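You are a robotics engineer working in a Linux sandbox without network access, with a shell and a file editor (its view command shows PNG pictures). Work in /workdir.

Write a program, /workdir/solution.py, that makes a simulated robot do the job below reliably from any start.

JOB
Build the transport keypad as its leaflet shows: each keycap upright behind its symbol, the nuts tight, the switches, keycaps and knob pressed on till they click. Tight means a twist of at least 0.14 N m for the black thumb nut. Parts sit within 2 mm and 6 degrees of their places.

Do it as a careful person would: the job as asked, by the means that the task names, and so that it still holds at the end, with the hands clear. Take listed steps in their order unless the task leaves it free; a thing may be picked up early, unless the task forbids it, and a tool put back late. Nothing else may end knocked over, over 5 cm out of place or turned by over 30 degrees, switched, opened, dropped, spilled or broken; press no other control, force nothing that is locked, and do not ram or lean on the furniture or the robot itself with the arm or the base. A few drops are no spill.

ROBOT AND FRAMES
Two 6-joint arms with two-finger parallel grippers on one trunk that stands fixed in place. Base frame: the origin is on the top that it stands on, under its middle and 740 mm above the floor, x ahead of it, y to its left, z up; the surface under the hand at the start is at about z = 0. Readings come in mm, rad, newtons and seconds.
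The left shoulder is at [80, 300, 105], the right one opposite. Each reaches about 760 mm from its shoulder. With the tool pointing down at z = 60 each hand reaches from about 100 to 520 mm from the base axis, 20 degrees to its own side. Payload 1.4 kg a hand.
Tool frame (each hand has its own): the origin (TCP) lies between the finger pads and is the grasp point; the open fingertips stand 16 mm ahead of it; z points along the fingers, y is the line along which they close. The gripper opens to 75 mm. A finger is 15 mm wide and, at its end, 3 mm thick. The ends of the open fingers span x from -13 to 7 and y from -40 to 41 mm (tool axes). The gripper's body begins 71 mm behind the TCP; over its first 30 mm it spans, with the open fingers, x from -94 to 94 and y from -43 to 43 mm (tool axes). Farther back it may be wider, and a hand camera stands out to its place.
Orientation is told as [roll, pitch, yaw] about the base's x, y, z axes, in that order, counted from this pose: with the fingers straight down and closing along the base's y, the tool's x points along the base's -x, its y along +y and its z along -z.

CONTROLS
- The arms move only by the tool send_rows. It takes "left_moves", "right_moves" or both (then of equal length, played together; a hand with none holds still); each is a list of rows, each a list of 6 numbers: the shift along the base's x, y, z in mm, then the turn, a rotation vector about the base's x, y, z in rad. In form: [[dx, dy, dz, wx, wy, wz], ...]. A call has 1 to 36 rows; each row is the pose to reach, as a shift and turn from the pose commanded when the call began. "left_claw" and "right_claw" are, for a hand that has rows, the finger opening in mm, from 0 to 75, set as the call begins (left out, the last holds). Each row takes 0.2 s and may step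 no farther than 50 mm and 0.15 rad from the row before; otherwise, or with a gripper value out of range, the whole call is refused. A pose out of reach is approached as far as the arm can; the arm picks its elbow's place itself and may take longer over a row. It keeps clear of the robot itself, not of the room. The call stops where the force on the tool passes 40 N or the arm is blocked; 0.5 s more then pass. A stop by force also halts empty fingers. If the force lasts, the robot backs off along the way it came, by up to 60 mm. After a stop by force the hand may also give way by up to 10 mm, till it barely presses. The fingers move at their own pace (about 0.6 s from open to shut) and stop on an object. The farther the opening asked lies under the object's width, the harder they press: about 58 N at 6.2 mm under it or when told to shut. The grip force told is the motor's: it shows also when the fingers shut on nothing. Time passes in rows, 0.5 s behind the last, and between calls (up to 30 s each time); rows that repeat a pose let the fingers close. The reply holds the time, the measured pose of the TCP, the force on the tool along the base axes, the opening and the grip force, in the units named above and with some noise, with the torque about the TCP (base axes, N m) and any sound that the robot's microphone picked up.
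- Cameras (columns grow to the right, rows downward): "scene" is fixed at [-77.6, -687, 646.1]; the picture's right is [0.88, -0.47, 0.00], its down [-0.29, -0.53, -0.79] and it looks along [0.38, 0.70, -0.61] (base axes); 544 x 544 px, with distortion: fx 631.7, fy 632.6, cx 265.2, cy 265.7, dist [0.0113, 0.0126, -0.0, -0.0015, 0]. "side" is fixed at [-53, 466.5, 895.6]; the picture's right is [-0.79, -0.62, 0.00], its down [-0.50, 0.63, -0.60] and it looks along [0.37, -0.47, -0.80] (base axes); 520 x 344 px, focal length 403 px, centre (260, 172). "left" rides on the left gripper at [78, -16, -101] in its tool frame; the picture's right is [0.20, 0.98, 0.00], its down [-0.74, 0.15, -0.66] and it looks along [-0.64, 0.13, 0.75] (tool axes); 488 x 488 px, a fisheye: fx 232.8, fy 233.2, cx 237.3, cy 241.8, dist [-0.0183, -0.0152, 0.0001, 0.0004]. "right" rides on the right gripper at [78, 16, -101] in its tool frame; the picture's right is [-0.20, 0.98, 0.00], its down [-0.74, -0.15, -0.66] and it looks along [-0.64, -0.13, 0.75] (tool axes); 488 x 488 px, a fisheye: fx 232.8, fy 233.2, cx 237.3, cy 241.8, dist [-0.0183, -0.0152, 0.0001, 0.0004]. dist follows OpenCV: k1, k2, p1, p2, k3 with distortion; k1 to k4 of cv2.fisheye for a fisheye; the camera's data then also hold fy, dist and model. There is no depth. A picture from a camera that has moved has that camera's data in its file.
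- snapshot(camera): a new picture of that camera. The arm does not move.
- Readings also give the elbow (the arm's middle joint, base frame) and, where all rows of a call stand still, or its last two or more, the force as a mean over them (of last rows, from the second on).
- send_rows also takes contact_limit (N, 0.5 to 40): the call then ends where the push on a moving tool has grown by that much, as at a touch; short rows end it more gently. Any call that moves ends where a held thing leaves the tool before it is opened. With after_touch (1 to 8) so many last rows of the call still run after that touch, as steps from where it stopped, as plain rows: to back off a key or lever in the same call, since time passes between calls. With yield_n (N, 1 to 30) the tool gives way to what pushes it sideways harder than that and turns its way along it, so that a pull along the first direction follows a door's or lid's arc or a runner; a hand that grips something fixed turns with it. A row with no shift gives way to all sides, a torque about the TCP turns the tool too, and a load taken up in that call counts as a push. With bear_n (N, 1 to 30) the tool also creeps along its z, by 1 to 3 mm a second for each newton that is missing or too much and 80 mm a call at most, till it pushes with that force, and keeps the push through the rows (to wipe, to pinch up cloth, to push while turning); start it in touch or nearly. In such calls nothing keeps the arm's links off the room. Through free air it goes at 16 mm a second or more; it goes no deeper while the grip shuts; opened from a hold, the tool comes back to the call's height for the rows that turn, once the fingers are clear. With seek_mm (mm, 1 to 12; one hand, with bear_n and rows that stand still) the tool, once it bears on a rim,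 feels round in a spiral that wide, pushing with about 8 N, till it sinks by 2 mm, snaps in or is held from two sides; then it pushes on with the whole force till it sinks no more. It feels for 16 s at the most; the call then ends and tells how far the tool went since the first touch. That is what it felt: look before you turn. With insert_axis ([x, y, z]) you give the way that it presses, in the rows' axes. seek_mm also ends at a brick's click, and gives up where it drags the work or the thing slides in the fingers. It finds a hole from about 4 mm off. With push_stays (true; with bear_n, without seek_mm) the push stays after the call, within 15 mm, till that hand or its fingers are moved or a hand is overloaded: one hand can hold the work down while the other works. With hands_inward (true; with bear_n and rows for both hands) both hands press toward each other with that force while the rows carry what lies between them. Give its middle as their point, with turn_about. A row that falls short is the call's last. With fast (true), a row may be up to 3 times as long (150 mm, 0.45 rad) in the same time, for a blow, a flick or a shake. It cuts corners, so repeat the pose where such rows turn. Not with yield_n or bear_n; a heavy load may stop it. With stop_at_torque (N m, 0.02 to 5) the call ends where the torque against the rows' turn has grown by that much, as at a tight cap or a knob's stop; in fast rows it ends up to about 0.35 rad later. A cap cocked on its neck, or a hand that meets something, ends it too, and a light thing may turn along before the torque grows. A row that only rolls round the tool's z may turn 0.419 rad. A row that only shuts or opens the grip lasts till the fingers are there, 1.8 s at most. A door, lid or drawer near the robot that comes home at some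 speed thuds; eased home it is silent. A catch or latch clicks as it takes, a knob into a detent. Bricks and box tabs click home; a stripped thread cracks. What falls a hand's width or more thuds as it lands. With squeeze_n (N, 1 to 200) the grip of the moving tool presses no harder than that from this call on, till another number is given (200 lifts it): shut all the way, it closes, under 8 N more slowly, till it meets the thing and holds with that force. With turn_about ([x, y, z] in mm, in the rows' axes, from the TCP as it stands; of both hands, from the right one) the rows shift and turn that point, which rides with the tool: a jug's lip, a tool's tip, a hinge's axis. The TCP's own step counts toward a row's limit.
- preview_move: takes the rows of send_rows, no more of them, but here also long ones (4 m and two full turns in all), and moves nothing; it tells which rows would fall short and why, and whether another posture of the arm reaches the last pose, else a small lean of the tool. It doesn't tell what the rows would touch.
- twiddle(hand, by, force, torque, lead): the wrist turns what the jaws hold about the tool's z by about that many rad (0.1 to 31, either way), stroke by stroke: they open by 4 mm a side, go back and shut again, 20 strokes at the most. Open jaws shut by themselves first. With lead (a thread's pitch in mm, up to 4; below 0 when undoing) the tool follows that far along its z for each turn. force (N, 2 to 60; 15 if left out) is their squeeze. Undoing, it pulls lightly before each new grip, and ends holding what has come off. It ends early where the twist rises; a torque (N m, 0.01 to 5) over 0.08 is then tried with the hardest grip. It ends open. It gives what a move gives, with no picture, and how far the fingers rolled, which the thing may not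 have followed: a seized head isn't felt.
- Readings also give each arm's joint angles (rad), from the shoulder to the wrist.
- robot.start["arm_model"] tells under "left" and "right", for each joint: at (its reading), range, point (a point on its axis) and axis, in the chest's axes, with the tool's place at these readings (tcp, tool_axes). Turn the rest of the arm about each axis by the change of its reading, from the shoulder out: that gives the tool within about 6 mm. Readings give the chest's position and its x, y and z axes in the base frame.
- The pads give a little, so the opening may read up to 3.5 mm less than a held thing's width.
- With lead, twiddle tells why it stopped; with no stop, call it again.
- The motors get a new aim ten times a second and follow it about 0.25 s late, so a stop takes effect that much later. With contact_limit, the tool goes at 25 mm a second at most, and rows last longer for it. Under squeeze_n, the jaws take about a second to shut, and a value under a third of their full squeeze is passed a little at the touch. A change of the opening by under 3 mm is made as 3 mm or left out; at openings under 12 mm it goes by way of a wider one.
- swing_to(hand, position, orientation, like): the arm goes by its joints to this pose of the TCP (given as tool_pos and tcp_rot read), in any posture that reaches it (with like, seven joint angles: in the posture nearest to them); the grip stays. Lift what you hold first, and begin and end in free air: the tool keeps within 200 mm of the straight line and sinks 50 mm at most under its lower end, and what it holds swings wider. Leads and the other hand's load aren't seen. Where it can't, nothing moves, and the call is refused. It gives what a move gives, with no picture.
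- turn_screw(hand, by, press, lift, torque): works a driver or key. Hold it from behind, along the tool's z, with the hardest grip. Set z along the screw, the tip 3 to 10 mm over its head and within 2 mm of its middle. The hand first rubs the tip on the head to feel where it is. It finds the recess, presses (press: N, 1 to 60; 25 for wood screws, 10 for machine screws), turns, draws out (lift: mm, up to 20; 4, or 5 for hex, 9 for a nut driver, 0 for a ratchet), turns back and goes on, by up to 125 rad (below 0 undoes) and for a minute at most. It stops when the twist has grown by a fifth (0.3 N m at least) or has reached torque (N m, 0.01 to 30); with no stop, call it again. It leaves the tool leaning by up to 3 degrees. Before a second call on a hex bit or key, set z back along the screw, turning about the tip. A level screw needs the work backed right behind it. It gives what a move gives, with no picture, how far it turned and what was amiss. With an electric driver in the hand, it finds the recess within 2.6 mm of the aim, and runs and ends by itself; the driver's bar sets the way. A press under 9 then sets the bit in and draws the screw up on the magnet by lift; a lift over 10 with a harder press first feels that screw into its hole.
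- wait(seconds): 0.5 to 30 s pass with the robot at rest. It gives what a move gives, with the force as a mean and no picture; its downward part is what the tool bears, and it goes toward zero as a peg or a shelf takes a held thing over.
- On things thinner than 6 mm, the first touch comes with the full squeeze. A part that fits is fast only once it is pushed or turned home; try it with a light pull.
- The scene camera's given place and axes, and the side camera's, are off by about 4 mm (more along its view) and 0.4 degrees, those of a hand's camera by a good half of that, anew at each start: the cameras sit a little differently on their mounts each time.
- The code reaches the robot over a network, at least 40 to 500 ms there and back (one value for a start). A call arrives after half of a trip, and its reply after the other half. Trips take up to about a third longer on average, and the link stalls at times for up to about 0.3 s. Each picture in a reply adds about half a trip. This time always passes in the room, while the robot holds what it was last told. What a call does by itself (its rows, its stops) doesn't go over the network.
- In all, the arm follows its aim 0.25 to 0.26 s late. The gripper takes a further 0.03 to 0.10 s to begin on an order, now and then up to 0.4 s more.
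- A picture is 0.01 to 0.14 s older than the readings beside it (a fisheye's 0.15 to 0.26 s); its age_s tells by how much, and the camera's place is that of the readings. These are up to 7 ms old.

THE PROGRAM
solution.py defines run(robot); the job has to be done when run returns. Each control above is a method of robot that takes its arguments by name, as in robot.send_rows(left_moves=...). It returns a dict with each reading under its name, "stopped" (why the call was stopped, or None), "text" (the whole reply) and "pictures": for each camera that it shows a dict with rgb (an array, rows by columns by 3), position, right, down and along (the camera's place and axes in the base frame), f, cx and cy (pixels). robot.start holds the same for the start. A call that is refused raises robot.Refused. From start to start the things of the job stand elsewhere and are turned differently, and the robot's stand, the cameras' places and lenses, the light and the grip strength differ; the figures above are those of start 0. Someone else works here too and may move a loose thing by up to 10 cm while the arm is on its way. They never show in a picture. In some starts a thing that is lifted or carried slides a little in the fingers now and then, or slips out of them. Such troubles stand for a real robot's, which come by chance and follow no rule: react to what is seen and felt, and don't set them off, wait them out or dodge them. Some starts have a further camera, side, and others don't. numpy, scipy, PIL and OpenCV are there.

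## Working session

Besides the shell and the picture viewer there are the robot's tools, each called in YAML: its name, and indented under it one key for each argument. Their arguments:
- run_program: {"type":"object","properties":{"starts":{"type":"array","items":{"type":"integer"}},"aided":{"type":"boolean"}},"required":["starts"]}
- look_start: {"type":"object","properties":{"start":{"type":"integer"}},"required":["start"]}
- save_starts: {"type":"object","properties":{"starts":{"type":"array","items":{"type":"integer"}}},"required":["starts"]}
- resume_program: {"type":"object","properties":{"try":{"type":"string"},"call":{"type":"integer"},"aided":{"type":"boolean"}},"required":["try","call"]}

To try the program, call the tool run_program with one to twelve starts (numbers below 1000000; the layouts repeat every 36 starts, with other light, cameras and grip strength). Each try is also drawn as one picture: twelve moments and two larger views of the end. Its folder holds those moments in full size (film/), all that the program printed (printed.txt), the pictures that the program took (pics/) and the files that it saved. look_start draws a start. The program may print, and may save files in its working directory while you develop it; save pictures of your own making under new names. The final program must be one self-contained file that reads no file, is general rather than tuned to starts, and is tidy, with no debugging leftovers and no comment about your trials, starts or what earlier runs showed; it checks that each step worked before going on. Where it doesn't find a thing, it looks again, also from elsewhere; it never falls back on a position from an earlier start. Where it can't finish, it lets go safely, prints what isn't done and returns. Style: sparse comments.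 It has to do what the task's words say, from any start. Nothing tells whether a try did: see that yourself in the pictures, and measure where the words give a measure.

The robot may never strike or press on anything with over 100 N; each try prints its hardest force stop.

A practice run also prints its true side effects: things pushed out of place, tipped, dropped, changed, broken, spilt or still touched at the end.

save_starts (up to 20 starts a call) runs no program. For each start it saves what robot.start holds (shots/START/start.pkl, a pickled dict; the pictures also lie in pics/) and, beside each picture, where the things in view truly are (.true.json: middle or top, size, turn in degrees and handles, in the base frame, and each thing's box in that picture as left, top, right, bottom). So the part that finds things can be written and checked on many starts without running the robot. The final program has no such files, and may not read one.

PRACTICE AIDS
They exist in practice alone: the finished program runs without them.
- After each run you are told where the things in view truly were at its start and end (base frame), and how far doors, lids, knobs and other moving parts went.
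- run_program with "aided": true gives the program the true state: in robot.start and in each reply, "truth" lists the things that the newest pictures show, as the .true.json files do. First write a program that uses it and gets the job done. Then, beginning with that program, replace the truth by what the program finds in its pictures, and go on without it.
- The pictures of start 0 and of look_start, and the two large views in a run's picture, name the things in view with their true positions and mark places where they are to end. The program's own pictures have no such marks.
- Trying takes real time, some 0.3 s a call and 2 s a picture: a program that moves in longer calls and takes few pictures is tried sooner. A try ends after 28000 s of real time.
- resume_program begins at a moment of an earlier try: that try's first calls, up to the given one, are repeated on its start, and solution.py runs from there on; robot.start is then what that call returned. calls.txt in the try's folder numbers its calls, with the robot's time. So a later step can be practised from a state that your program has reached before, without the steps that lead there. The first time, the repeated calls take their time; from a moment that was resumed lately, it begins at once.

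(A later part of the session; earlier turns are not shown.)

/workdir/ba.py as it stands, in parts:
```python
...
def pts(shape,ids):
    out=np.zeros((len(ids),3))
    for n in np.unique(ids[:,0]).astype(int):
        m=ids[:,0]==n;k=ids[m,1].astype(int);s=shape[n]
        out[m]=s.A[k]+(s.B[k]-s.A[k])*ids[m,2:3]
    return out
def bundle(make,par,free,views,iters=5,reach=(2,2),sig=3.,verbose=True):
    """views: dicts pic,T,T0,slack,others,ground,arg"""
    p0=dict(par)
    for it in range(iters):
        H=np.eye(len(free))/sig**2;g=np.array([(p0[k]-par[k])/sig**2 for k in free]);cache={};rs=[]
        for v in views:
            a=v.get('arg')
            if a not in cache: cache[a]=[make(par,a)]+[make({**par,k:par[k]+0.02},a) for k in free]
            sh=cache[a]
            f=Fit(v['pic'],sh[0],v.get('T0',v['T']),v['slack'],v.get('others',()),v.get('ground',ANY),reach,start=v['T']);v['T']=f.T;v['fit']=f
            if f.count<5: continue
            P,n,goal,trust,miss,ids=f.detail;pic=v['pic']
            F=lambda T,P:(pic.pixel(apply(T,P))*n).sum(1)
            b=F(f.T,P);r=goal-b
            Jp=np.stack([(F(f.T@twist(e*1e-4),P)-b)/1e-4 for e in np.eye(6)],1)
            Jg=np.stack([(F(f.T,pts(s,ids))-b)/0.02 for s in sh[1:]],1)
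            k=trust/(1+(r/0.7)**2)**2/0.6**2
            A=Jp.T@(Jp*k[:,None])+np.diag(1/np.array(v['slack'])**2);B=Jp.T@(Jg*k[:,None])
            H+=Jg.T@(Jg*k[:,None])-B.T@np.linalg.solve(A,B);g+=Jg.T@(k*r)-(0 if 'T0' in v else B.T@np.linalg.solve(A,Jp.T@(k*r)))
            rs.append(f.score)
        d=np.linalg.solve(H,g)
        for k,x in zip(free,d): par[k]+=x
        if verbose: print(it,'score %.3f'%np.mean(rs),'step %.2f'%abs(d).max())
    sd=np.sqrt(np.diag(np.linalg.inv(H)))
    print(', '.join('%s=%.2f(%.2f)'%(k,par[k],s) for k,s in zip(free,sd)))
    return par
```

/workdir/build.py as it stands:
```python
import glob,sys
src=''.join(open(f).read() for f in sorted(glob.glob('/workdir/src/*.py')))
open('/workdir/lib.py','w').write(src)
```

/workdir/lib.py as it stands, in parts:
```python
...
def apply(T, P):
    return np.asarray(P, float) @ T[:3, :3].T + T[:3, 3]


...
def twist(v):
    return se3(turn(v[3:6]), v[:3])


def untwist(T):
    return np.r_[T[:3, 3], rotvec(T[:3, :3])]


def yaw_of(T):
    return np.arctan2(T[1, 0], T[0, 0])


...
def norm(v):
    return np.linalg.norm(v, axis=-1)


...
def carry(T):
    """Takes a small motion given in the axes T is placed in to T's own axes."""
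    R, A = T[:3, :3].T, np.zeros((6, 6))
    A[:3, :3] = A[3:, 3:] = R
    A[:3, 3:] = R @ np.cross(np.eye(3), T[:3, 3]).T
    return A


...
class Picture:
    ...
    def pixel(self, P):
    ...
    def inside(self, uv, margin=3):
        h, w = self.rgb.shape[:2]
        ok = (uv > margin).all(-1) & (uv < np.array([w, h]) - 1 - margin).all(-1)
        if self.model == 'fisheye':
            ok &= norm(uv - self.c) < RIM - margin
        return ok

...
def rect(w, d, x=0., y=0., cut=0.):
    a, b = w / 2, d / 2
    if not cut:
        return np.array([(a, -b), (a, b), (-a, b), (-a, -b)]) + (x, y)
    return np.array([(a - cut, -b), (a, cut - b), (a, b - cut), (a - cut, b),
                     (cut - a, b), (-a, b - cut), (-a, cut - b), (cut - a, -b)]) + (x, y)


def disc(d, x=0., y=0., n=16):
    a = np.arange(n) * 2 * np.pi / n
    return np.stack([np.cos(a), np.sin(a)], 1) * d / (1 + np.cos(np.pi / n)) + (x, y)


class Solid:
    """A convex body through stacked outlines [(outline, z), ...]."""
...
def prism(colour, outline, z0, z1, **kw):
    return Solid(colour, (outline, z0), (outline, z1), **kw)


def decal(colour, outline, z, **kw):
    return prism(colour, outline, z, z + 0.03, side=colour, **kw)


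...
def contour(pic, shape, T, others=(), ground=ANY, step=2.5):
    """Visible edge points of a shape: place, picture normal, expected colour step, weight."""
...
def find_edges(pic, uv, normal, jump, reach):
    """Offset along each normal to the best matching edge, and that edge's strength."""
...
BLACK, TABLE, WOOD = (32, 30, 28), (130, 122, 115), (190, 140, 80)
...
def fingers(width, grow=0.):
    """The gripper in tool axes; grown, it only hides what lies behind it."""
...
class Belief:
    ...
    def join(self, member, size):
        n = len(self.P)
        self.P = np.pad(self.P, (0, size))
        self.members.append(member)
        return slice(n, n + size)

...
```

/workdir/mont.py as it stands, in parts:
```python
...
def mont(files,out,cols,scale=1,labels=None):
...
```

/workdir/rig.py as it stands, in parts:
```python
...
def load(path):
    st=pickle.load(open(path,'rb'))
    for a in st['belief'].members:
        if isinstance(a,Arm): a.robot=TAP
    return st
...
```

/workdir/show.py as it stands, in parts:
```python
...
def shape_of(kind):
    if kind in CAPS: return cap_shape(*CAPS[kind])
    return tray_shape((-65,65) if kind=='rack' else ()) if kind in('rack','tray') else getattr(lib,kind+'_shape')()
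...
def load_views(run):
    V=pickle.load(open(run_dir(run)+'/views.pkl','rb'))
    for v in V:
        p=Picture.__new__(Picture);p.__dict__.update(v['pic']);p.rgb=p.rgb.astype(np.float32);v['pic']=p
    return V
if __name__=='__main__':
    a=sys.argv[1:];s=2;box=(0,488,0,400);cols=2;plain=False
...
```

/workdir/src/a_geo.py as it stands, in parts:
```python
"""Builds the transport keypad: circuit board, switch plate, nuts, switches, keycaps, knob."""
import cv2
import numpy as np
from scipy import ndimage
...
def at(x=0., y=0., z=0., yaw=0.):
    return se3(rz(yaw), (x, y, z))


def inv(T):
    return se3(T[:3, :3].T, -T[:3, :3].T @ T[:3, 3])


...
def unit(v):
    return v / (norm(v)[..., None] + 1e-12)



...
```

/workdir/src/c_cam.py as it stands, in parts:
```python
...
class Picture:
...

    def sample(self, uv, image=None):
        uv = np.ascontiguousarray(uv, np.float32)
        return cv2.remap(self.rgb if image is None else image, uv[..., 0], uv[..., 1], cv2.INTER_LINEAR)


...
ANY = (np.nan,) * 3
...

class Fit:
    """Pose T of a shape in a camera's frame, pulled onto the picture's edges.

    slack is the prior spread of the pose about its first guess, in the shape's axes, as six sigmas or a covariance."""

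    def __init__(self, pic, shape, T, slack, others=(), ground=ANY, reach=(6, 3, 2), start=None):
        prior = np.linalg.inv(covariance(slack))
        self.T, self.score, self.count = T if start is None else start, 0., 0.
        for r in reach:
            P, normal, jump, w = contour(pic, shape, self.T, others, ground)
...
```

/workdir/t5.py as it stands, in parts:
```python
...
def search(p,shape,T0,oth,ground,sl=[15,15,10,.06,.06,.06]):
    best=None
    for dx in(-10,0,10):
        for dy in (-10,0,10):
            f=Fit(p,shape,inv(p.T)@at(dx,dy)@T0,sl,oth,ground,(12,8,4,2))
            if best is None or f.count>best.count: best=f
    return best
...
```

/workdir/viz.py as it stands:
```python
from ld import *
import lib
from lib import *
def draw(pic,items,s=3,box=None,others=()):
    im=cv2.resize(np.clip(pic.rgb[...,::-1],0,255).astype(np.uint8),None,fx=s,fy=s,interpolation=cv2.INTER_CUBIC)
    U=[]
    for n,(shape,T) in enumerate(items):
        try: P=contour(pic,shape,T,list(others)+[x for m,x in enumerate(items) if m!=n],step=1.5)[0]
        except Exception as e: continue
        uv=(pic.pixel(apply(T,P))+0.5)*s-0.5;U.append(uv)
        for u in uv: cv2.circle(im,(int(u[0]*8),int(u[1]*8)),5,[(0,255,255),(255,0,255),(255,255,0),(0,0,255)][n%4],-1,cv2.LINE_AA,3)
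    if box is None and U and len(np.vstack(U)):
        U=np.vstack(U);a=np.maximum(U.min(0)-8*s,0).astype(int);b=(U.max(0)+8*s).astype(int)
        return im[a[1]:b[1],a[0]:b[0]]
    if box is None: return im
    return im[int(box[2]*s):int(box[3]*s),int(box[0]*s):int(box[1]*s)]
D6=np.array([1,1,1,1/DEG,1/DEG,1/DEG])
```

View /workdir/start0/pics/000_scene.png

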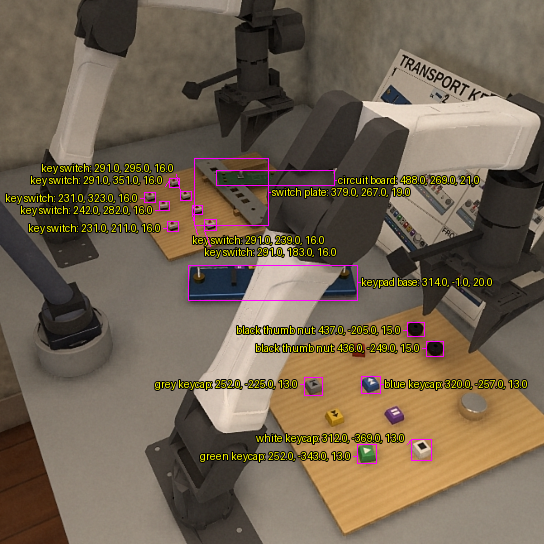

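```bash
cd /workdir && cat > t16.py <<'EOF'
from ba import *
from show import load_views,shape_of
import sys
def tri(a,b,h): return np.array([(a,h),(a,-h),(b,0)] if b>a else [(a,-h),(a,h),(b,0)])
NAMES=list(CAPS)
def cap(p,i):
    h=p['h'];col=CAPS[NAMES[i]][0];ink=CAPS[NAMES[i]][1]
    s=[Solid(col,(rect(p['w'],p['w'],cut=.5),0),(rect(p['tw'],p['tw'],cut=.5),h),crease=True)]
    sym=[[rect(p['gw'],2*p['gh'],p['gx']),tri(p['ga'],p['gb'],p['gh'])],[tri(p['ya'],p['yb'],p['yh']),tri(p['yc'],p['yd'],p['yh'])],[tri(p['pa'],p['pb'],p['ph'])],[rect(p['sq'],p['sq'])],[disc(p['ci'])],
      [tri(-p['ya'],-p['yb'],p['yh']),tri(-p['yc'],-p['yd'],p['yh'])],[rect(p['bw'],p['bh'],p['bx']),rect(p['bw'],p['bh'],-p['bx'])]][i]
    return s+[decal(ink,o,p['hs']) for o in sym]
P=dict(h=10,hs=10.1,tw=14.8,w=18,gw=1.8,gh=4.2,gx=-3.6,ga=4.4,gb=-2.4,ya=5.3,yb=0.1,yc=0,yd=-5.3,yh=4.4,pa=-3.6,pb=5.1,ph=4.4,sq=8,ci=9.1,bw=3.1,bh=8.5,bx=2.4,
  sbw=14,sbh=5,sfw=15.8,sfh=5.6,w0=15.5,w1=13.8,wh=10,rw=6.1,rh=11,sh=14.6,cd=15,ch=4,nd=21.4,nh=13,hd=5.4,kd=30,kh=18,kt=29)
def make(p,kind):
    if kind in CAPS: return cap(p,NAMES.index(kind))
    if kind=='switch': return [prism(BLACK,rect(p['sbw'],p['sbw']),0,p['sbh']),prism(BLACK,rect(p['sfw'],p['sfw']),p['sbh'],p['sfh']),Solid((205,200,190),(rect(p['w0'],p['w0']),p['sfh']),(rect(p['w1'],p['w1']),p['wh']),crease=True),
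       prism(RED,rect(p['rw'],p['rw']),p['wh'],p['rh']),prism(RED,rect(4,1.2),p['rh'],p['sh']),prism(RED,rect(1.2,4),p['rh'],p['sh'])]
    if kind=='nut': return [prism(BLACK,disc(p['cd']),0,p['ch']),prism(BLACK,disc(p['nd']),p['ch'],p['nh']),decal((8,8,8),disc(p['hd'],n=8),p['nh'])]
    if kind=='knob': return [Solid((175,165,155),(disc(p['kd'],n=24),0),(disc(p['kt'],n=24),p['kh']),side=ANY,crease=True)]
    return shape_of(kind)
def problem(start,sl):
    V=load_views(f'14:{start}')[sl];last=V[-1]
    things=[(k,last['C']@T) for k,T in last['all']]
    Cs=[]
    for v in V:
        Cs.append(v['C'].copy())
    return dict(V=V,things=things,C=Cs,C0=[c.copy() for c in Cs],T0=[T.copy() for k,T in things])
def solve(probs,par,free,iters,reach):
    p0=dict(par);nf=len(free)
    for it in range(iters):
        shapes={}
        Hg=np.eye(nf)/2**2;gg=np.array([(p0[k]-par[k])/2**2 for k in free]);back=[];sc={}
        for pr in probs:
            nv,nt=len(pr['V']),len(pr['things']);N=nf+6*nv+6*nt;H=np.zeros((N,N));g=np.zeros(N)
            for i in range(nv):
                s=slice(nf+6*i,nf+6*i+6);W=np.diag(1/np.array([3,3,3,.02,.02,.02])**2);H[s,s]+=W;g[s]-=W@untwist(inv(pr['C0'][i])@pr['C'][i])
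            for j,(k,T) in enumerate(pr['things']):
                s=slice(nf+6*nv+6*j,nf+6*nv+6*j+6);W=np.diag(1/np.array([1,1,.02,.0003,.0003,.05])**2);H[s,s]+=W
                T0=pr['T0'][j];T0=at(T0[0,3],T0[1,3],round(T0[2,3]*2)/2 if k=='plate' else 0 if k in('tray','rack','base') else 8,yaw_of(T0)) if k!='board' else T0
                g[s]-=W@untwist(inv(T0)@T)
                if k not in shapes: shapes[k]=[make(par,k)]+([make({**par,f:par[f]+.02},k) for f in free] if k not in('tray','rack','base','board','plate') else [])
            for i,v in enumerate(pr['V']):
                pic=v['pic'];Ci=inv(pr['C'][i]);sc_=[(fingers(v['width'],1.5),inv(v['lens']))]+[(shapes[k][0],Ci@T) for k,T in pr['things']]
                for j,(k,T) in enumerate(pr['things']):
                    if k in('board','base') or k not in [d[0] for d in v['drawn'] if d[2]>.3]: continue
                    Z=Ci@T;sh=shapes[k]
                    if Z[2,3]<0 and k not in('tray','rack'): continue
                    Pt,n,jump,w=contour(pic,sh[0],Z,sc_[:j+1]+sc_[j+2:],TABLE,1.5 if k not in('tray','rack','plate') else 4)
                    if len(Pt)<10: continue
                    uv=pic.pixel(apply(Z,Pt));r,st=find_edges(pic,uv,n,jump,reach[it]);trust=w*np.clip((st-.06)/.25,0,1)
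                    score=(trust*np.exp(-.5*(r/.8)**2)).sum()/w.sum();sc.setdefault(k,[]).append(score)
                    if score<.25: continue
                    F=lambda T,P:(pic.pixel(apply(T,P))*n).sum(1);b=F(Z,Pt)
                    J=np.zeros((len(Pt),N))
                    Jt=np.stack([(F(Z@twist(e*1e-4),Pt)-b)/1e-4 for e in np.eye(6)],1)
                    J[:,nf+6*nv+6*j:][:,:6]=Jt;J[:,nf+6*i:][:,:6]=-Jt@carry(Z)
                    if sh[1:]: J[:,:nf]=np.stack([(F(Z,pts(s,pic.ids))-b)/.02 for s in sh[1:]],1)
                    kk=trust/(1+(r/(.35*reach[it]))**2)**2/.6**2
                    H+=J.T@(J*kk[:,None]);g+=J.T@(kk*r)
            A,B=H[nf:,nf:],H[nf:,:nf];X=np.linalg.solve(A,np.c_[B,g[nf:]])
            Hg+=H[:nf,:nf]-B.T@X[:,:nf];gg+=g[:nf]-B.T@X[:,nf];back.append(X)
        d=np.linalg.solve(Hg,gg)
        for k,x in zip(free,d): par[k]+=x
        for pr,X in zip(probs,back):
            x=(X[:,nf]-X[:,:nf]@d).reshape(-1,6);nv=len(pr['V'])
            pr['C']=[C@twist(e) for C,e in zip(pr['C'],x[:nv])];pr['things']=[(k,T@twist(e)) for (k,T),e in zip(pr['things'],x[nv:])]
        print(it,'step %.2f'%abs(d).max(),' '.join('%s %.2f'%(k,np.median(s)) for k,s in sc.items()),flush=True)
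    sd=np.sqrt(np.diag(np.linalg.inv(Hg)))
    print(', '.join('%s=%.2f(%.2f)'%(k,par[k],s) for k,s in zip(free,sd)))
if __name__=='__main__':
    probs=[problem(s,sl) for s in (0,36,72,108,144,180) for sl in (slice(0,5),slice(5,13))]
    solve(probs,P,list(P),10,[5,4,4,3,3,2.5,2,2,2,2])
    pickle.dump((P,[dict(pr,V=None) for pr in probs]),open('t16.pkl','wb'))
EOF
time python t16.py
```

```text
0 step 1.01 rack 0.23 plate 0.20 switch 0.18 tray 0.18 nut 0.19 grey 0.14 blue 0.24 green 0.23 white 0.18 red 0.23 yellow 0.15 purple 0.21 knob 0.08
1 step 0.83 rack 0.41 plate 0.28 switch 0.31 tray 0.26 nut 0.37 grey 0.22 blue 0.36 green 0.37 white 0.22 red 0.28 yellow 0.18 purple 0.35 knob 0.10
2 step 1.13 rack 0.54 plate 0.33 switch 0.43 tray 0.36 nut 0.78 grey 0.35 blue 0.39 green 0.37 white 0.32 red 0.34 yellow 0.24 purple 0.43 knob 0.13
3 step 0.67 rack 0.68 plate 0.33 switch 0.55 tray 0.46 nut 0.90 grey 0.48 blue 0.43 green 0.41 white 0.36 red 0.42 yellow 0.39 purple 0.48 knob 0.15
4 step 0.64 rack 0.77 plate 0.33 switch 0.58 tray 0.52 nut 0.91 grey 0.73 blue 0.67 green 0.56 white 0.50 red 0.81 yellow 0.57 purple 0.69 knob 0.18
5 step 0.88 rack 0.77 plate 0.33 switch 0.60 tray 0.58 nut 0.91 grey 0.86 blue 0.83 green 0.86 white 0.66 red 0.82 yellow 0.71 purple 0.86 knob 0.22
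6 step 0.40 rack 0.78 plate 0.32 switch 0.61 tray 0.63 nut 0.91 grey 0.86 blue 0.85 green 0.93 white 0.68 red 0.83 yellow 0.73 purple 0.87 knob 0.28
7 step 0.55 rack 0.79 plate 0.33 switch 0.62 tray 0.66 nut 0.91 grey 0.86 blue 0.86 green 0.93 white 0.69 red 0.85 yellow 0.72 purple 0.88 knob 0.31
8 step 0.83 rack 0.79 plate 0.35 switch 0.62 tray 0.68 nut 0.91 grey 0.86 blue 0.86 green 0.93 white 0.72 red 0.85 yellow 0.72 purple 0.88 knob 0.33
9 step 0.43 rack 0.79 plate 0.34 switch 0.63 tray 0.71 nut 0.91 grey 0.87 blue 0.86 green 0.93 white 0.71 red 0.85 yellow 0.72 purple 0.88 knob 0.33
h=9.61(0.03), hs=10.19(0.03), tw=14.77(0.01), w=17.47(0.02), gw=1.81(0.06), gh=4.09(0.05), gx=-3.56(0.04), ga=4.35(0.05), gb=-2.19(0.11), ya=5.43(0.03), yb=0.35(0.06), yc=0.21(0.03), yd=-5.11(0.06), yh=4.67(0.05), pa=-3.78(0.04), pb=5.36(0.13), ph=4.37(0.06), sq=7.84(0.04), ci=9.19(0.04), bw=3.02(0.04), bh=8.59(0.06), bx=2.43(0.02), sbw=12.98(0.08), sbh=2.50(0.09), sfw=15.40(0.03), sfh=5.72(0.07), w0=15.61(0.03), w1=13.92(0.02), wh=9.30(0.06), rw=5.65(0.03), rh=11.08(0.08), sh=13.37(0.09), cd=14.24(0.15), ch=4.21(0.08), nd=20.54(0.04), nh=11.71(0.06), hd=5.23(0.05), kd=31.31(0.08), kh=16.64(0.07), kt=29.38(0.04)
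real	1m16.585s
user	2m17.237s
sys	0m0.416s
```

```bash
cd /workdir && cat > t17.py <<'EOF'
from t16 import *
P,probs=pickle.load(open('t16.pkl','rb'))
k=0;out=[]
for s in (0,36,72,108,144,180):
  for sl in (slice(0,5),slice(5,13)):
    probs[k]['V']=load_views(f'14:{s}')[sl];k+=1
def crops(kind,prs,n):
    L=[]
    for pr in prs:
        for v,C in zip(pr['V'],pr['C']):
            for kk,T in pr['things']:
                Z=inv(C)@T
                if kk==kind and Z[2,3]>0 and v['pic'].inside(v['pic'].pixel(Z[:3,3]),30):
                    f=contour(v['pic'],make(P,kind),Z,[(fingers(v['width'],1.5),inv(v['lens']))])
                    if len(f[0])>10: L.append((norm(Z[:3,3]),v,Z))
    L.sort(key=lambda a:a[0])
    for d,v,Z in L[:n*3:3]:
        u=v['pic'].pixel(apply(Z,(0,0,7)));r=42 if kind=='knob' else 28;box=(u[0]-r,u[0]+r,u[1]-r,u[1]+r);s=300/2/r
        out.append(draw(v['pic'],[],s,box)[:299,:299]);out.append(draw(v['pic'],[(make(P,kind),Z)],s,box)[:299,:299])
for kind in sys.argv[1:]: crops(kind,probs,3)
mont(out,'v/a.png',6)
EOF
python t17.py switch nut knob white
```

```text
(no output)
```

View /workdir/v/a.png

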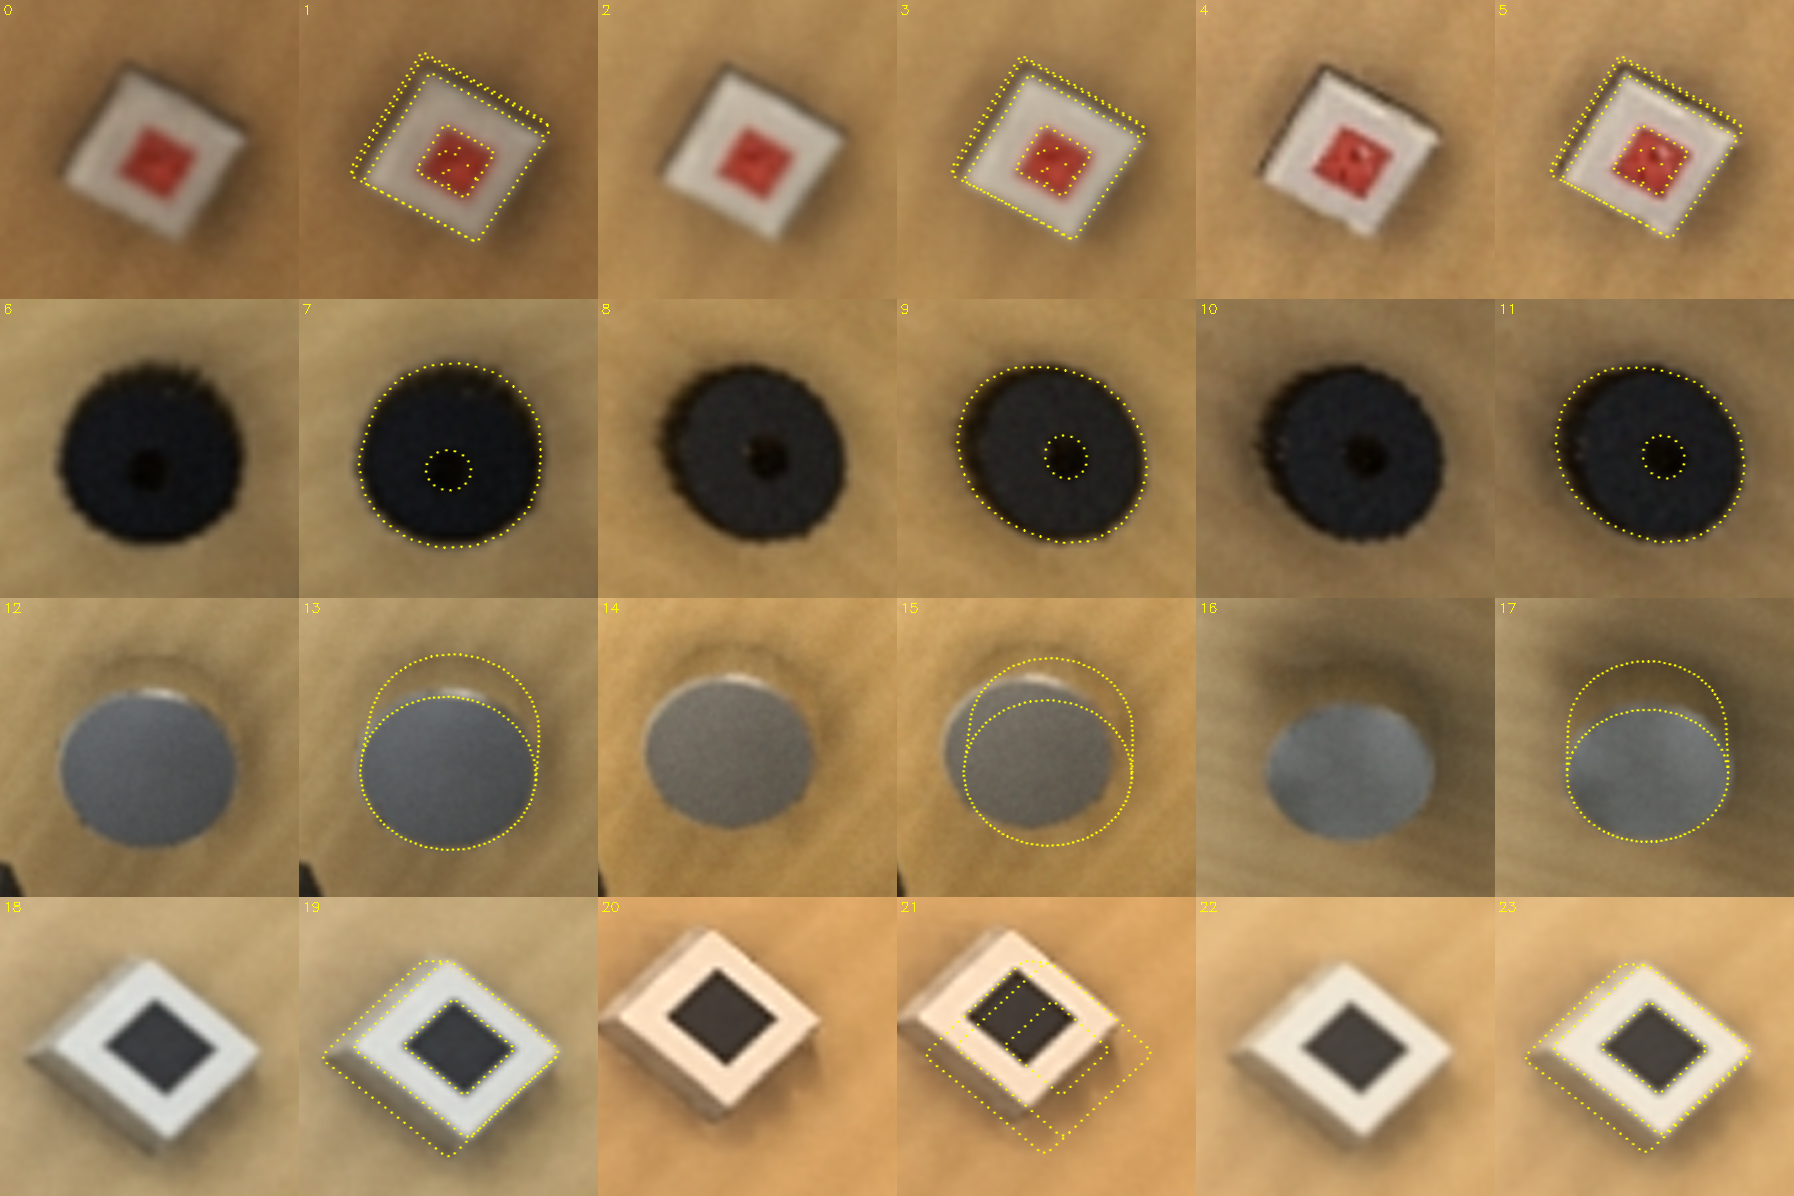

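```bash
cd /workdir && python - <<'EOF'
s=open('src/c_cam.py').read()
s=s.replace('''class Fit:
''','''def search(pic, shape, T, span, others=(), ground=ANY, grain=1.3):
    """Slides a shape by up to span in its own plane; gives the best match of its edges and the pose there."""
    P, normal, jump, w = contour(pic, shape, T, others, ground)
    if len(P) < 10:
        return 0., T
    k = slice(None, None, len(P) // 120 + 1)
    P, normal, jump, w = P[k], normal[k], jump[k], w[k]
    uv = pic.pixel(apply(T, P))
    slope = np.stack([pic.pixel(apply(T, P + a)) - uv for a in np.eye(3)[:2]])
    steps = np.minimum(np.ceil(span * np.median(norm(slope), 1) / grain), 25).astype(int)
    grid = np.stack(np.meshgrid(*[np.linspace(-span, span, 2 * n + 1) for n in steps]), -1).reshape(-1, 2)
    U = uv + np.tensordot(grid, slope, 1)
    g = sum(pic.sample(U, pic.gradient[a]) * normal[:, a, None].astype(np.float32) for a in (0, 1))
    known = ~np.isnan(jump[:, 0])
    match = np.einsum('mnc,nc->mn', g, unit(np.nan_to_num(jump)).astype(np.float32))
    match[:, ~known] = 0.7 * norm(g[:, ~known])
    score = np.tanh(match / 0.05) @ w / w.sum() * (1 - 0.08 * (norm(grid) / span) ** 2)
    return score.max(), T @ at(*grid[score.argmax()])


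class Fit:
''')
s=s.replace('''    def sample(self, uv''','''    @cached_property
    def gradient(self):
        soft = cv2.GaussianBlur(self.rgb, (0, 0), 0.7)
        level = cv2.GaussianBlur(self.rgb.mean(2), (0, 0), 4)[..., None] + 30
        return [cv2.Sobel(soft, -1, 1 - a, a, scale=1 / 8) / level for a in (0, 1)]

    def sample(self, uv''')
open('src/c_cam.py','w').write(s)
s=open('src/a_geo.py').read()
s=s.replace('import cv2\n','from functools import cached_property\n\nimport cv2\n')
open('src/a_geo.py','w').write(s)
s=open('t16.py').read()
s=s.replace("if kind=='knob': return [Solid((175,165,155),(disc(p['kd'],n=24),0),(disc(p['kt'],n=24),p['kh']),side=ANY,crease=True)]","if kind=='knob': return [decal((120,120,122),disc(p['kt'],n=24),p['kh'])]")
s=s.replace("""    for v in V:
        Cs.append(v['C'].copy())
""","""    things=[(k,T if k in('board','plate') else at(T[0,3],T[1,3],0 if k in('tray','rack','base') else 8,yaw_of(T))) for k,T in things]
    small=[j for j,(k,T) in enumerate(things) if k in [d[0] for d in V[0]['drawn']] and k not in('tray','rack','plate')]
    Cs=[v['C'].copy() for v in V]
    for rnd in range(2):
      found={j:[] for j in small}
      for i,v in enumerate(V):
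        pic=v['pic'];Ci=inv(Cs[i]);sc_=[(fingers(v['width'],1.5),inv(v['lens']))]+[(make(P,k),Ci@T) for k,T in things];H=np.diag(1/np.array([3,3,3,.02,.02,.02])**2);g=np.zeros(6);fs=[]
        for j in small:
            k,T=things[j];Z=Ci@T
            if Z[2,3]<0: continue
            o=sc_[:j+1]+sc_[j+2:];m,Z1=search(pic,sc_[j+1][0],Z,10,o,TABLE)
            if m<.3: continue
            f=Fit(pic,sc_[j+1][0],Z1,(3,3,.1,.001,.001,.1),o,TABLE,(3,2))
            if f.score>.45: fs.append((j,f.T))
        C=Cs[i]
        for it in range(6):
            Hs=H.copy();gs=-H@untwist(inv(v['C'])@C)
            for j,Z in fs:
                pc=apply(Z,(0,0,10));F=lambda C:pic.pixel(apply(inv(C)@things[j][1],(0,0,10)));b=F(C);r=pic.pixel(pc)-b
                J=np.stack([(F(C@twist(e*1e-4))-b)/1e-4 for e in np.eye(6)],1);k=1/(1+(norm(r)/max(10-2*it,2))**2);Hs+=k*J.T@J;gs+=k*J.T@r
            C=C@twist(np.linalg.solve(Hs,gs))
        Cs[i]=C
        for j,Z in fs:
            d=C[:3,:3]@unit(apply(Z,(0,0,10)));found[j].append(np.r_[(C[:3,3]+d*(18-C[2,3])/d[2])[:2],yaw_of(C@Z)])
      for j in small:
        if len(found[j])>1:
            m=np.median(found[j],0);things[j]=(things[j][0],at(m[0],m[1],8,m[2]))
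        else: things[j]=(things[j][0],at(900,900,8))
""")
s=s.replace("kd=30,kh=18,kt=29","kh=18,kt=29.4").replace("if k in('board','base') or k not in [d[0] for d in v['drawn'] if d[2]>.3]: continue","if k in('board','base') or k not in [d[0] for d in v['drawn']]: continue")
s=s.replace("[5,4,4,3,3,2.5,2,2,2,2]","[6,4,3,3,2.5,2,2,2,2,2]")
open('t16.py','w').write(s)
EOF
python build.py; time python t16.py;  python t17.py switch nut knob white
```

```text
0 step 1.55 rack 0.66 plate 0.40 switch 0.61 tray 0.67 nut 0.63 grey 0.85 blue 0.84 green 0.92 white 0.78 red 0.84 yellow 0.78 purple 0.91 knob 0.30
1 step 1.57 rack 0.81 plate 0.46 switch 0.67 tray 0.89 nut 0.92 grey 0.89 blue 0.89 green 0.96 white 0.83 red 0.92 yellow 0.79 purple 0.97 knob 0.34
2 step 1.05 rack 0.85 plate 0.47 switch 0.69 tray 0.89 nut 0.92 grey 0.89 blue 0.92 green 0.95 white 0.83 red 0.94 yellow 0.78 purple 0.97 knob 0.34
3 step 0.52 rack 0.86 plate 0.47 switch 0.70 tray 0.91 nut 0.93 grey 0.89 blue 0.92 green 0.95 white 0.83 red 0.94 yellow 0.78 purple 0.97 knob 0.34
4 step 0.46 rack 0.87 plate 0.48 switch 0.71 tray 0.91 nut 0.93 grey 0.89 blue 0.93 green 0.95 white 0.83 red 0.94 yellow 0.78 purple 0.97 knob 0.34
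5 step 0.69 rack 0.88 plate 0.48 switch 0.71 tray 0.92 nut 0.93 grey 0.89 blue 0.93 green 0.96 white 0.83 red 0.95 yellow 0.78 purple 0.97 knob 0.34
6 step 0.62 rack 0.88 plate 0.48 switch 0.71 tray 0.92 nut 0.93 grey 0.90 blue 0.94 green 0.96 white 0.83 red 0.95 yellow 0.78 purple 0.97 knob 0.34
7 step 0.68 rack 0.88 plate 0.48 switch 0.72 tray 0.93 nut 0.93 grey 0.90 blue 0.94 green 0.96 white 0.83 red 0.95 yellow 0.78 purple 0.97 knob 0.34
8 step 0.77 rack 0.88 plate 0.47 switch 0.76 tray 0.93 nut 0.93 grey 0.90 blue 0.94 green 0.96 white 0.83 red 0.95 yellow 0.78 purple 0.97 knob 0.34
9 step 0.33 rack 0.88 plate 0.48 switch 0.78 tray 0.93 nut 0.93 grey 0.90 blue 0.94 green 0.96 white 0.83 red 0.95 yellow 0.78 purple 0.97 knob 0.34
h=9.60(0.02), hs=10.15(0.02), tw=14.75(0.01), w=17.49(0.02), gw=1.84(0.05), gh=4.07(0.04), gx=-3.54(0.03), ga=4.35(0.04), gb=-2.21(0.10), ya=5.40(0.02), yb=0.32(0.05), yc=0.16(0.03), yd=-5.18(0.05), yh=4.65(0.04), pa=-3.79(0.04), pb=5.34(0.11), ph=4.37(0.05), sq=7.85(0.03), ci=9.16(0.03), bw=3.02(0.03), bh=8.59(0.05), bx=2.45(0.02), sbw=11.12(0.14), sbh=2.89(0.06), sfw=15.49(0.02), sfh=4.57(0.06), w0=12.89(0.03), w1=13.78(0.01), wh=9.88(0.05), rw=5.76(0.02), rh=11.53(0.07), sh=14.08(0.08), cd=14.08(0.13), ch=4.27(0.07), nd=20.50(0.03), nh=11.78(0.05), hd=5.20(0.04), kh=16.40(0.09), kt=29.33(0.06)
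real	2m1.742s
user	3m15.882s
sys	0m0.891s
```

View /workdir/v/a.png

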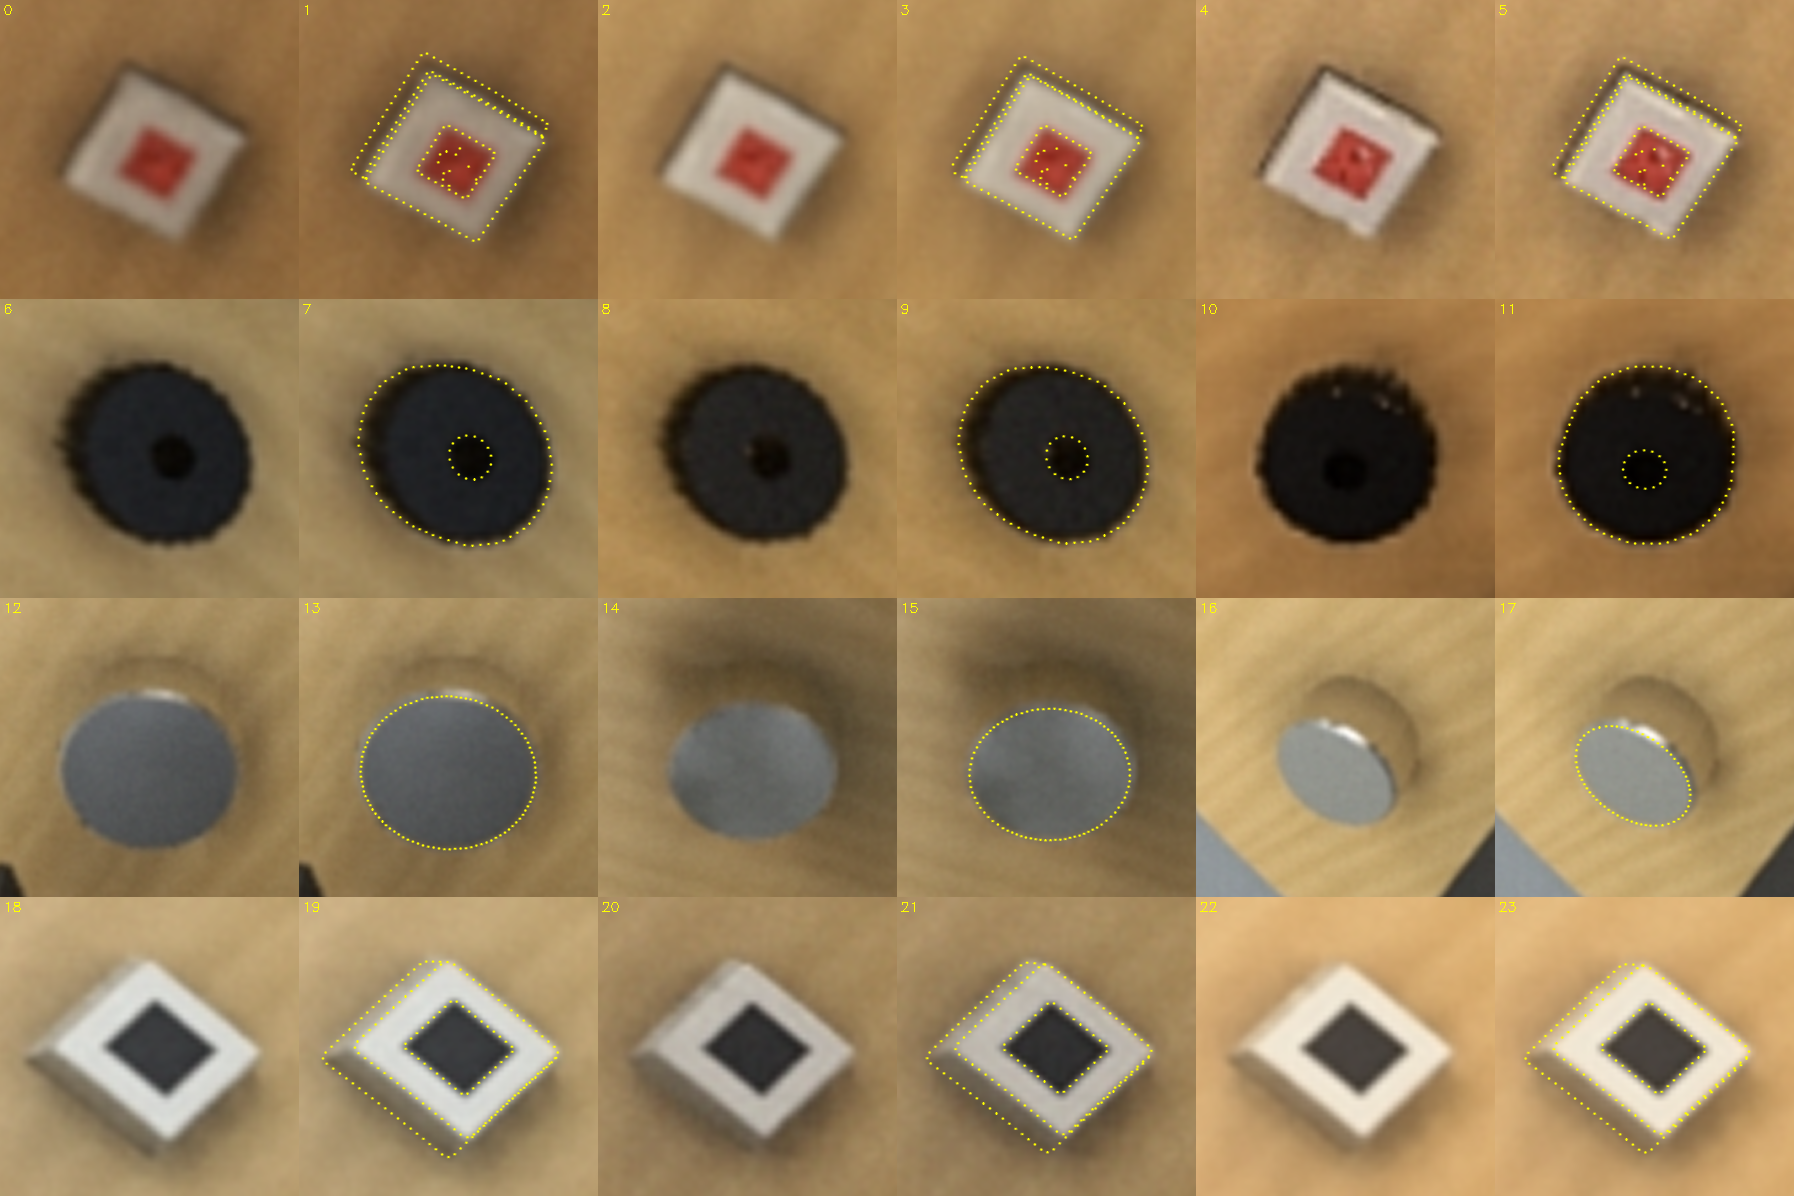

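```bash
cd /workdir && cat > t18.py <<'EOF'
from t16 import *
P,probs=pickle.load(open('t16.pkl','rb'))
k=0;out=[]
for s in (0,36,72,108,144,180):
  for sl in (slice(0,5),slice(5,13)):
    probs[k]['V']=load_views(f'14:{s}')[sl];k+=1
for pr in probs[1::2]:
    T=[T for k,T in pr['things'] if k=='knob'][0];print('knob at',T[:3,3]);rays=[]
    for v,C in zip(pr['V'],pr['C']):
        pic=v['pic'];Z=inv(C)@at(407,-349,8);o=[(fingers(v['width'],1.5),inv(v['lens']))]
        sh=[decal((120,120,122),disc(29.4,n=24),17)]
        m,Z1=search(pic,sh,Z,10,o,WOOD)
        f=Fit(pic,sh,Z1,(3,3,5,.001,.001,.001),o,WOOD,(3,2,2))
        c=apply(C@f.T,(0,0,17))
        if f.score>.6 and f.count>20: rays.append((C[:3,3],unit(c-C[:3,3]),norm(c-C[:3,3])))
        print('   %.2f %.2f %d'%(m,f.score,f.count),c.round(1),end=';')
    A=sum(np.eye(3)-np.outer(d,d) for o,d,_ in rays);X=np.linalg.solve(A,sum((np.eye(3)-np.outer(d,d))@o for o,d,_ in rays))
    print('\n ->',X.round(2),[round(29.4*norm(X-o)/r,1) for o,d,r in rays],[round(norm(np.cross(X-o,d)),2) for o,d,r in rays])
EOF
python t18.py | sed 's/np.float64//g'
```

```text
knob at [ 407.22 -350.29    8.  ]
   0.61 0.17 3 [ 399.4 -339.7   24.9];   0.54 0.40 10 [ 404.6 -349.    26.5];   0.80 0.63 20 [ 406.4 -350.1   24.8];   0.00 0.00 0 [ 407. -349.   25.];   0.76 0.46 7 [ 405.  -346.9   25.9];   0.41 0.08 4 [ 406.2 -340.5   24.1];   0.97 0.86 43 [ 407.1 -350.3   24.6];   0.51 0.44 20 [ 407.3 -350.    24.7];
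 -> [ 407.37 -349.99   23.98] [(29.6), (29.6)] [(0.17), (0.17)]
knob at [900. 900.   8.]
   0.55 0.19 4 [ 398.1 -340.2   24.4];   0.44 0.28 7 [ 409.3 -351.7   23.5];   0.72 0.41 13 [ 405.3 -351.3   25.9];   0.00 0.00 0 [ 407. -349.   25.];   0.66 0.34 5 [ 405.4 -347.3   26.2];   0.31 0.05 2 [ 405.9 -342.    25.8];   0.94 0.81 40 [ 407.5 -350.8   24.6];   0.67 0.46 21 [ 407.7 -351.3   24. ];
 -> [ 342.25 -378.48  153.68] [(0.3)] [(0.0)]
knob at [ 407.89 -351.29    8.  ]
   0.51 0.36 6 [ 396.8 -344.4   25.4];   0.58 0.36 9 [ 404.7 -349.5   26.8];   0.74 0.53 17 [ 405.7 -351.5   25.9];   0.00 0.00 0 [ 407. -349.   25.];   0.76 0.49 7 [ 405.6 -348.5   25.5];   0.34 0.08 4 [ 406.3 -342.1   25.4];   0.95 0.85 42 [ 408.  -351.2   24.2];   0.64 0.47 21 [ 407.9 -350.7   25.1];
 -> [ 344.37 -382.81  153.65] [(0.5)] [(0.0)]
knob at [ 407.69 -350.97    8.  ]
   0.49 0.18 2 [ 406.5 -347.4   25.1];   0.57 0.33 8 [ 405.5 -350.    26. ];   0.77 0.55 20 [ 403.1 -352.1   27.6];   0.00 0.00 0 [ 407. -349.   25.];   0.73 0.42 7 [ 405.6 -346.9   26.1];   0.43 0.06 3 [ 407.  -341.3   24.8];   0.94 0.80 41 [ 407.8 -351.    24.2];   0.67 0.41 20 [ 407.4 -349.8   25.8];
 -> [ 345.11 -379.9   146.63] [(0.2)] [(0.0)]
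knob at [900. 900.   8.]
   0.46 0.24 4 [ 396.9 -343.1   25.8];   0.44 0.21 5 [ 403.9 -349.2   27.3];   0.72 0.40 13 [ 407.  -350.7   24.3];   0.00 0.00 0 [ 407. -349.   25.];   0.65 0.31 5 [ 405.7 -347.2   25.2];   0.37 0.08 4 [ 405.  -342.    25.1];   0.95 0.87 43 [ 407.8 -350.5   24.3];   0.47 0.29 13 [ 407.9 -350.5   24.6];
 -> [ 343.09 -379.82  151.94] [(0.1)] [(0.0)]
knob at [900. 900.   8.]
   0.42 0.09 1 [ 400.  -338.7   25. ];   0.39 0.20 4 [ 408.9 -351.2   24.4];   0.62 0.31 10 [ 407.9 -350.5   24.6];   0.00 0.00 0 [ 407. -349.   25.];   0.55 0.25 4 [ 405.6 -347.1   26.1];   0.33 0.09 4 [ 406.6 -342.1   25.4];   0.95 0.81 40 [ 408.5 -350.9   23.9];   0.63 0.31 14 [ 407.9 -348.8   27.4];
 -> [ 342.73 -379.48  152.22] [(0.1)] [(0.0)]
```

```bash
cd /workdir && cat > t19.py <<'EOF'
from t16 import *
P,probs=pickle.load(open('t16.pkl','rb'))
out=[]
for k,s in((1,0),(5,72),(9,144)):
    pr=probs[k];V=load_views(f'14:{s}')[5:13]
    for v,C in list(zip(V,pr['C'])):
        Z=inv(C)@at(407.6,-350.6,8);u=v['pic'].pixel(apply(Z,(0,0,9)));r=36
        if not v['pic'].inside(u,r): continue
        box=(u[0]-r,u[0]+r,u[1]-r,u[1]+r)
        out.append(draw(v['pic'],[([prism((120,120,122),disc(30,n=24),0,16,crease=True)],Z)],3.5,box)[:250,:250])
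mont(out,'v/a.png',7)
EOF
python t19.py
```

```text
(no output)
```

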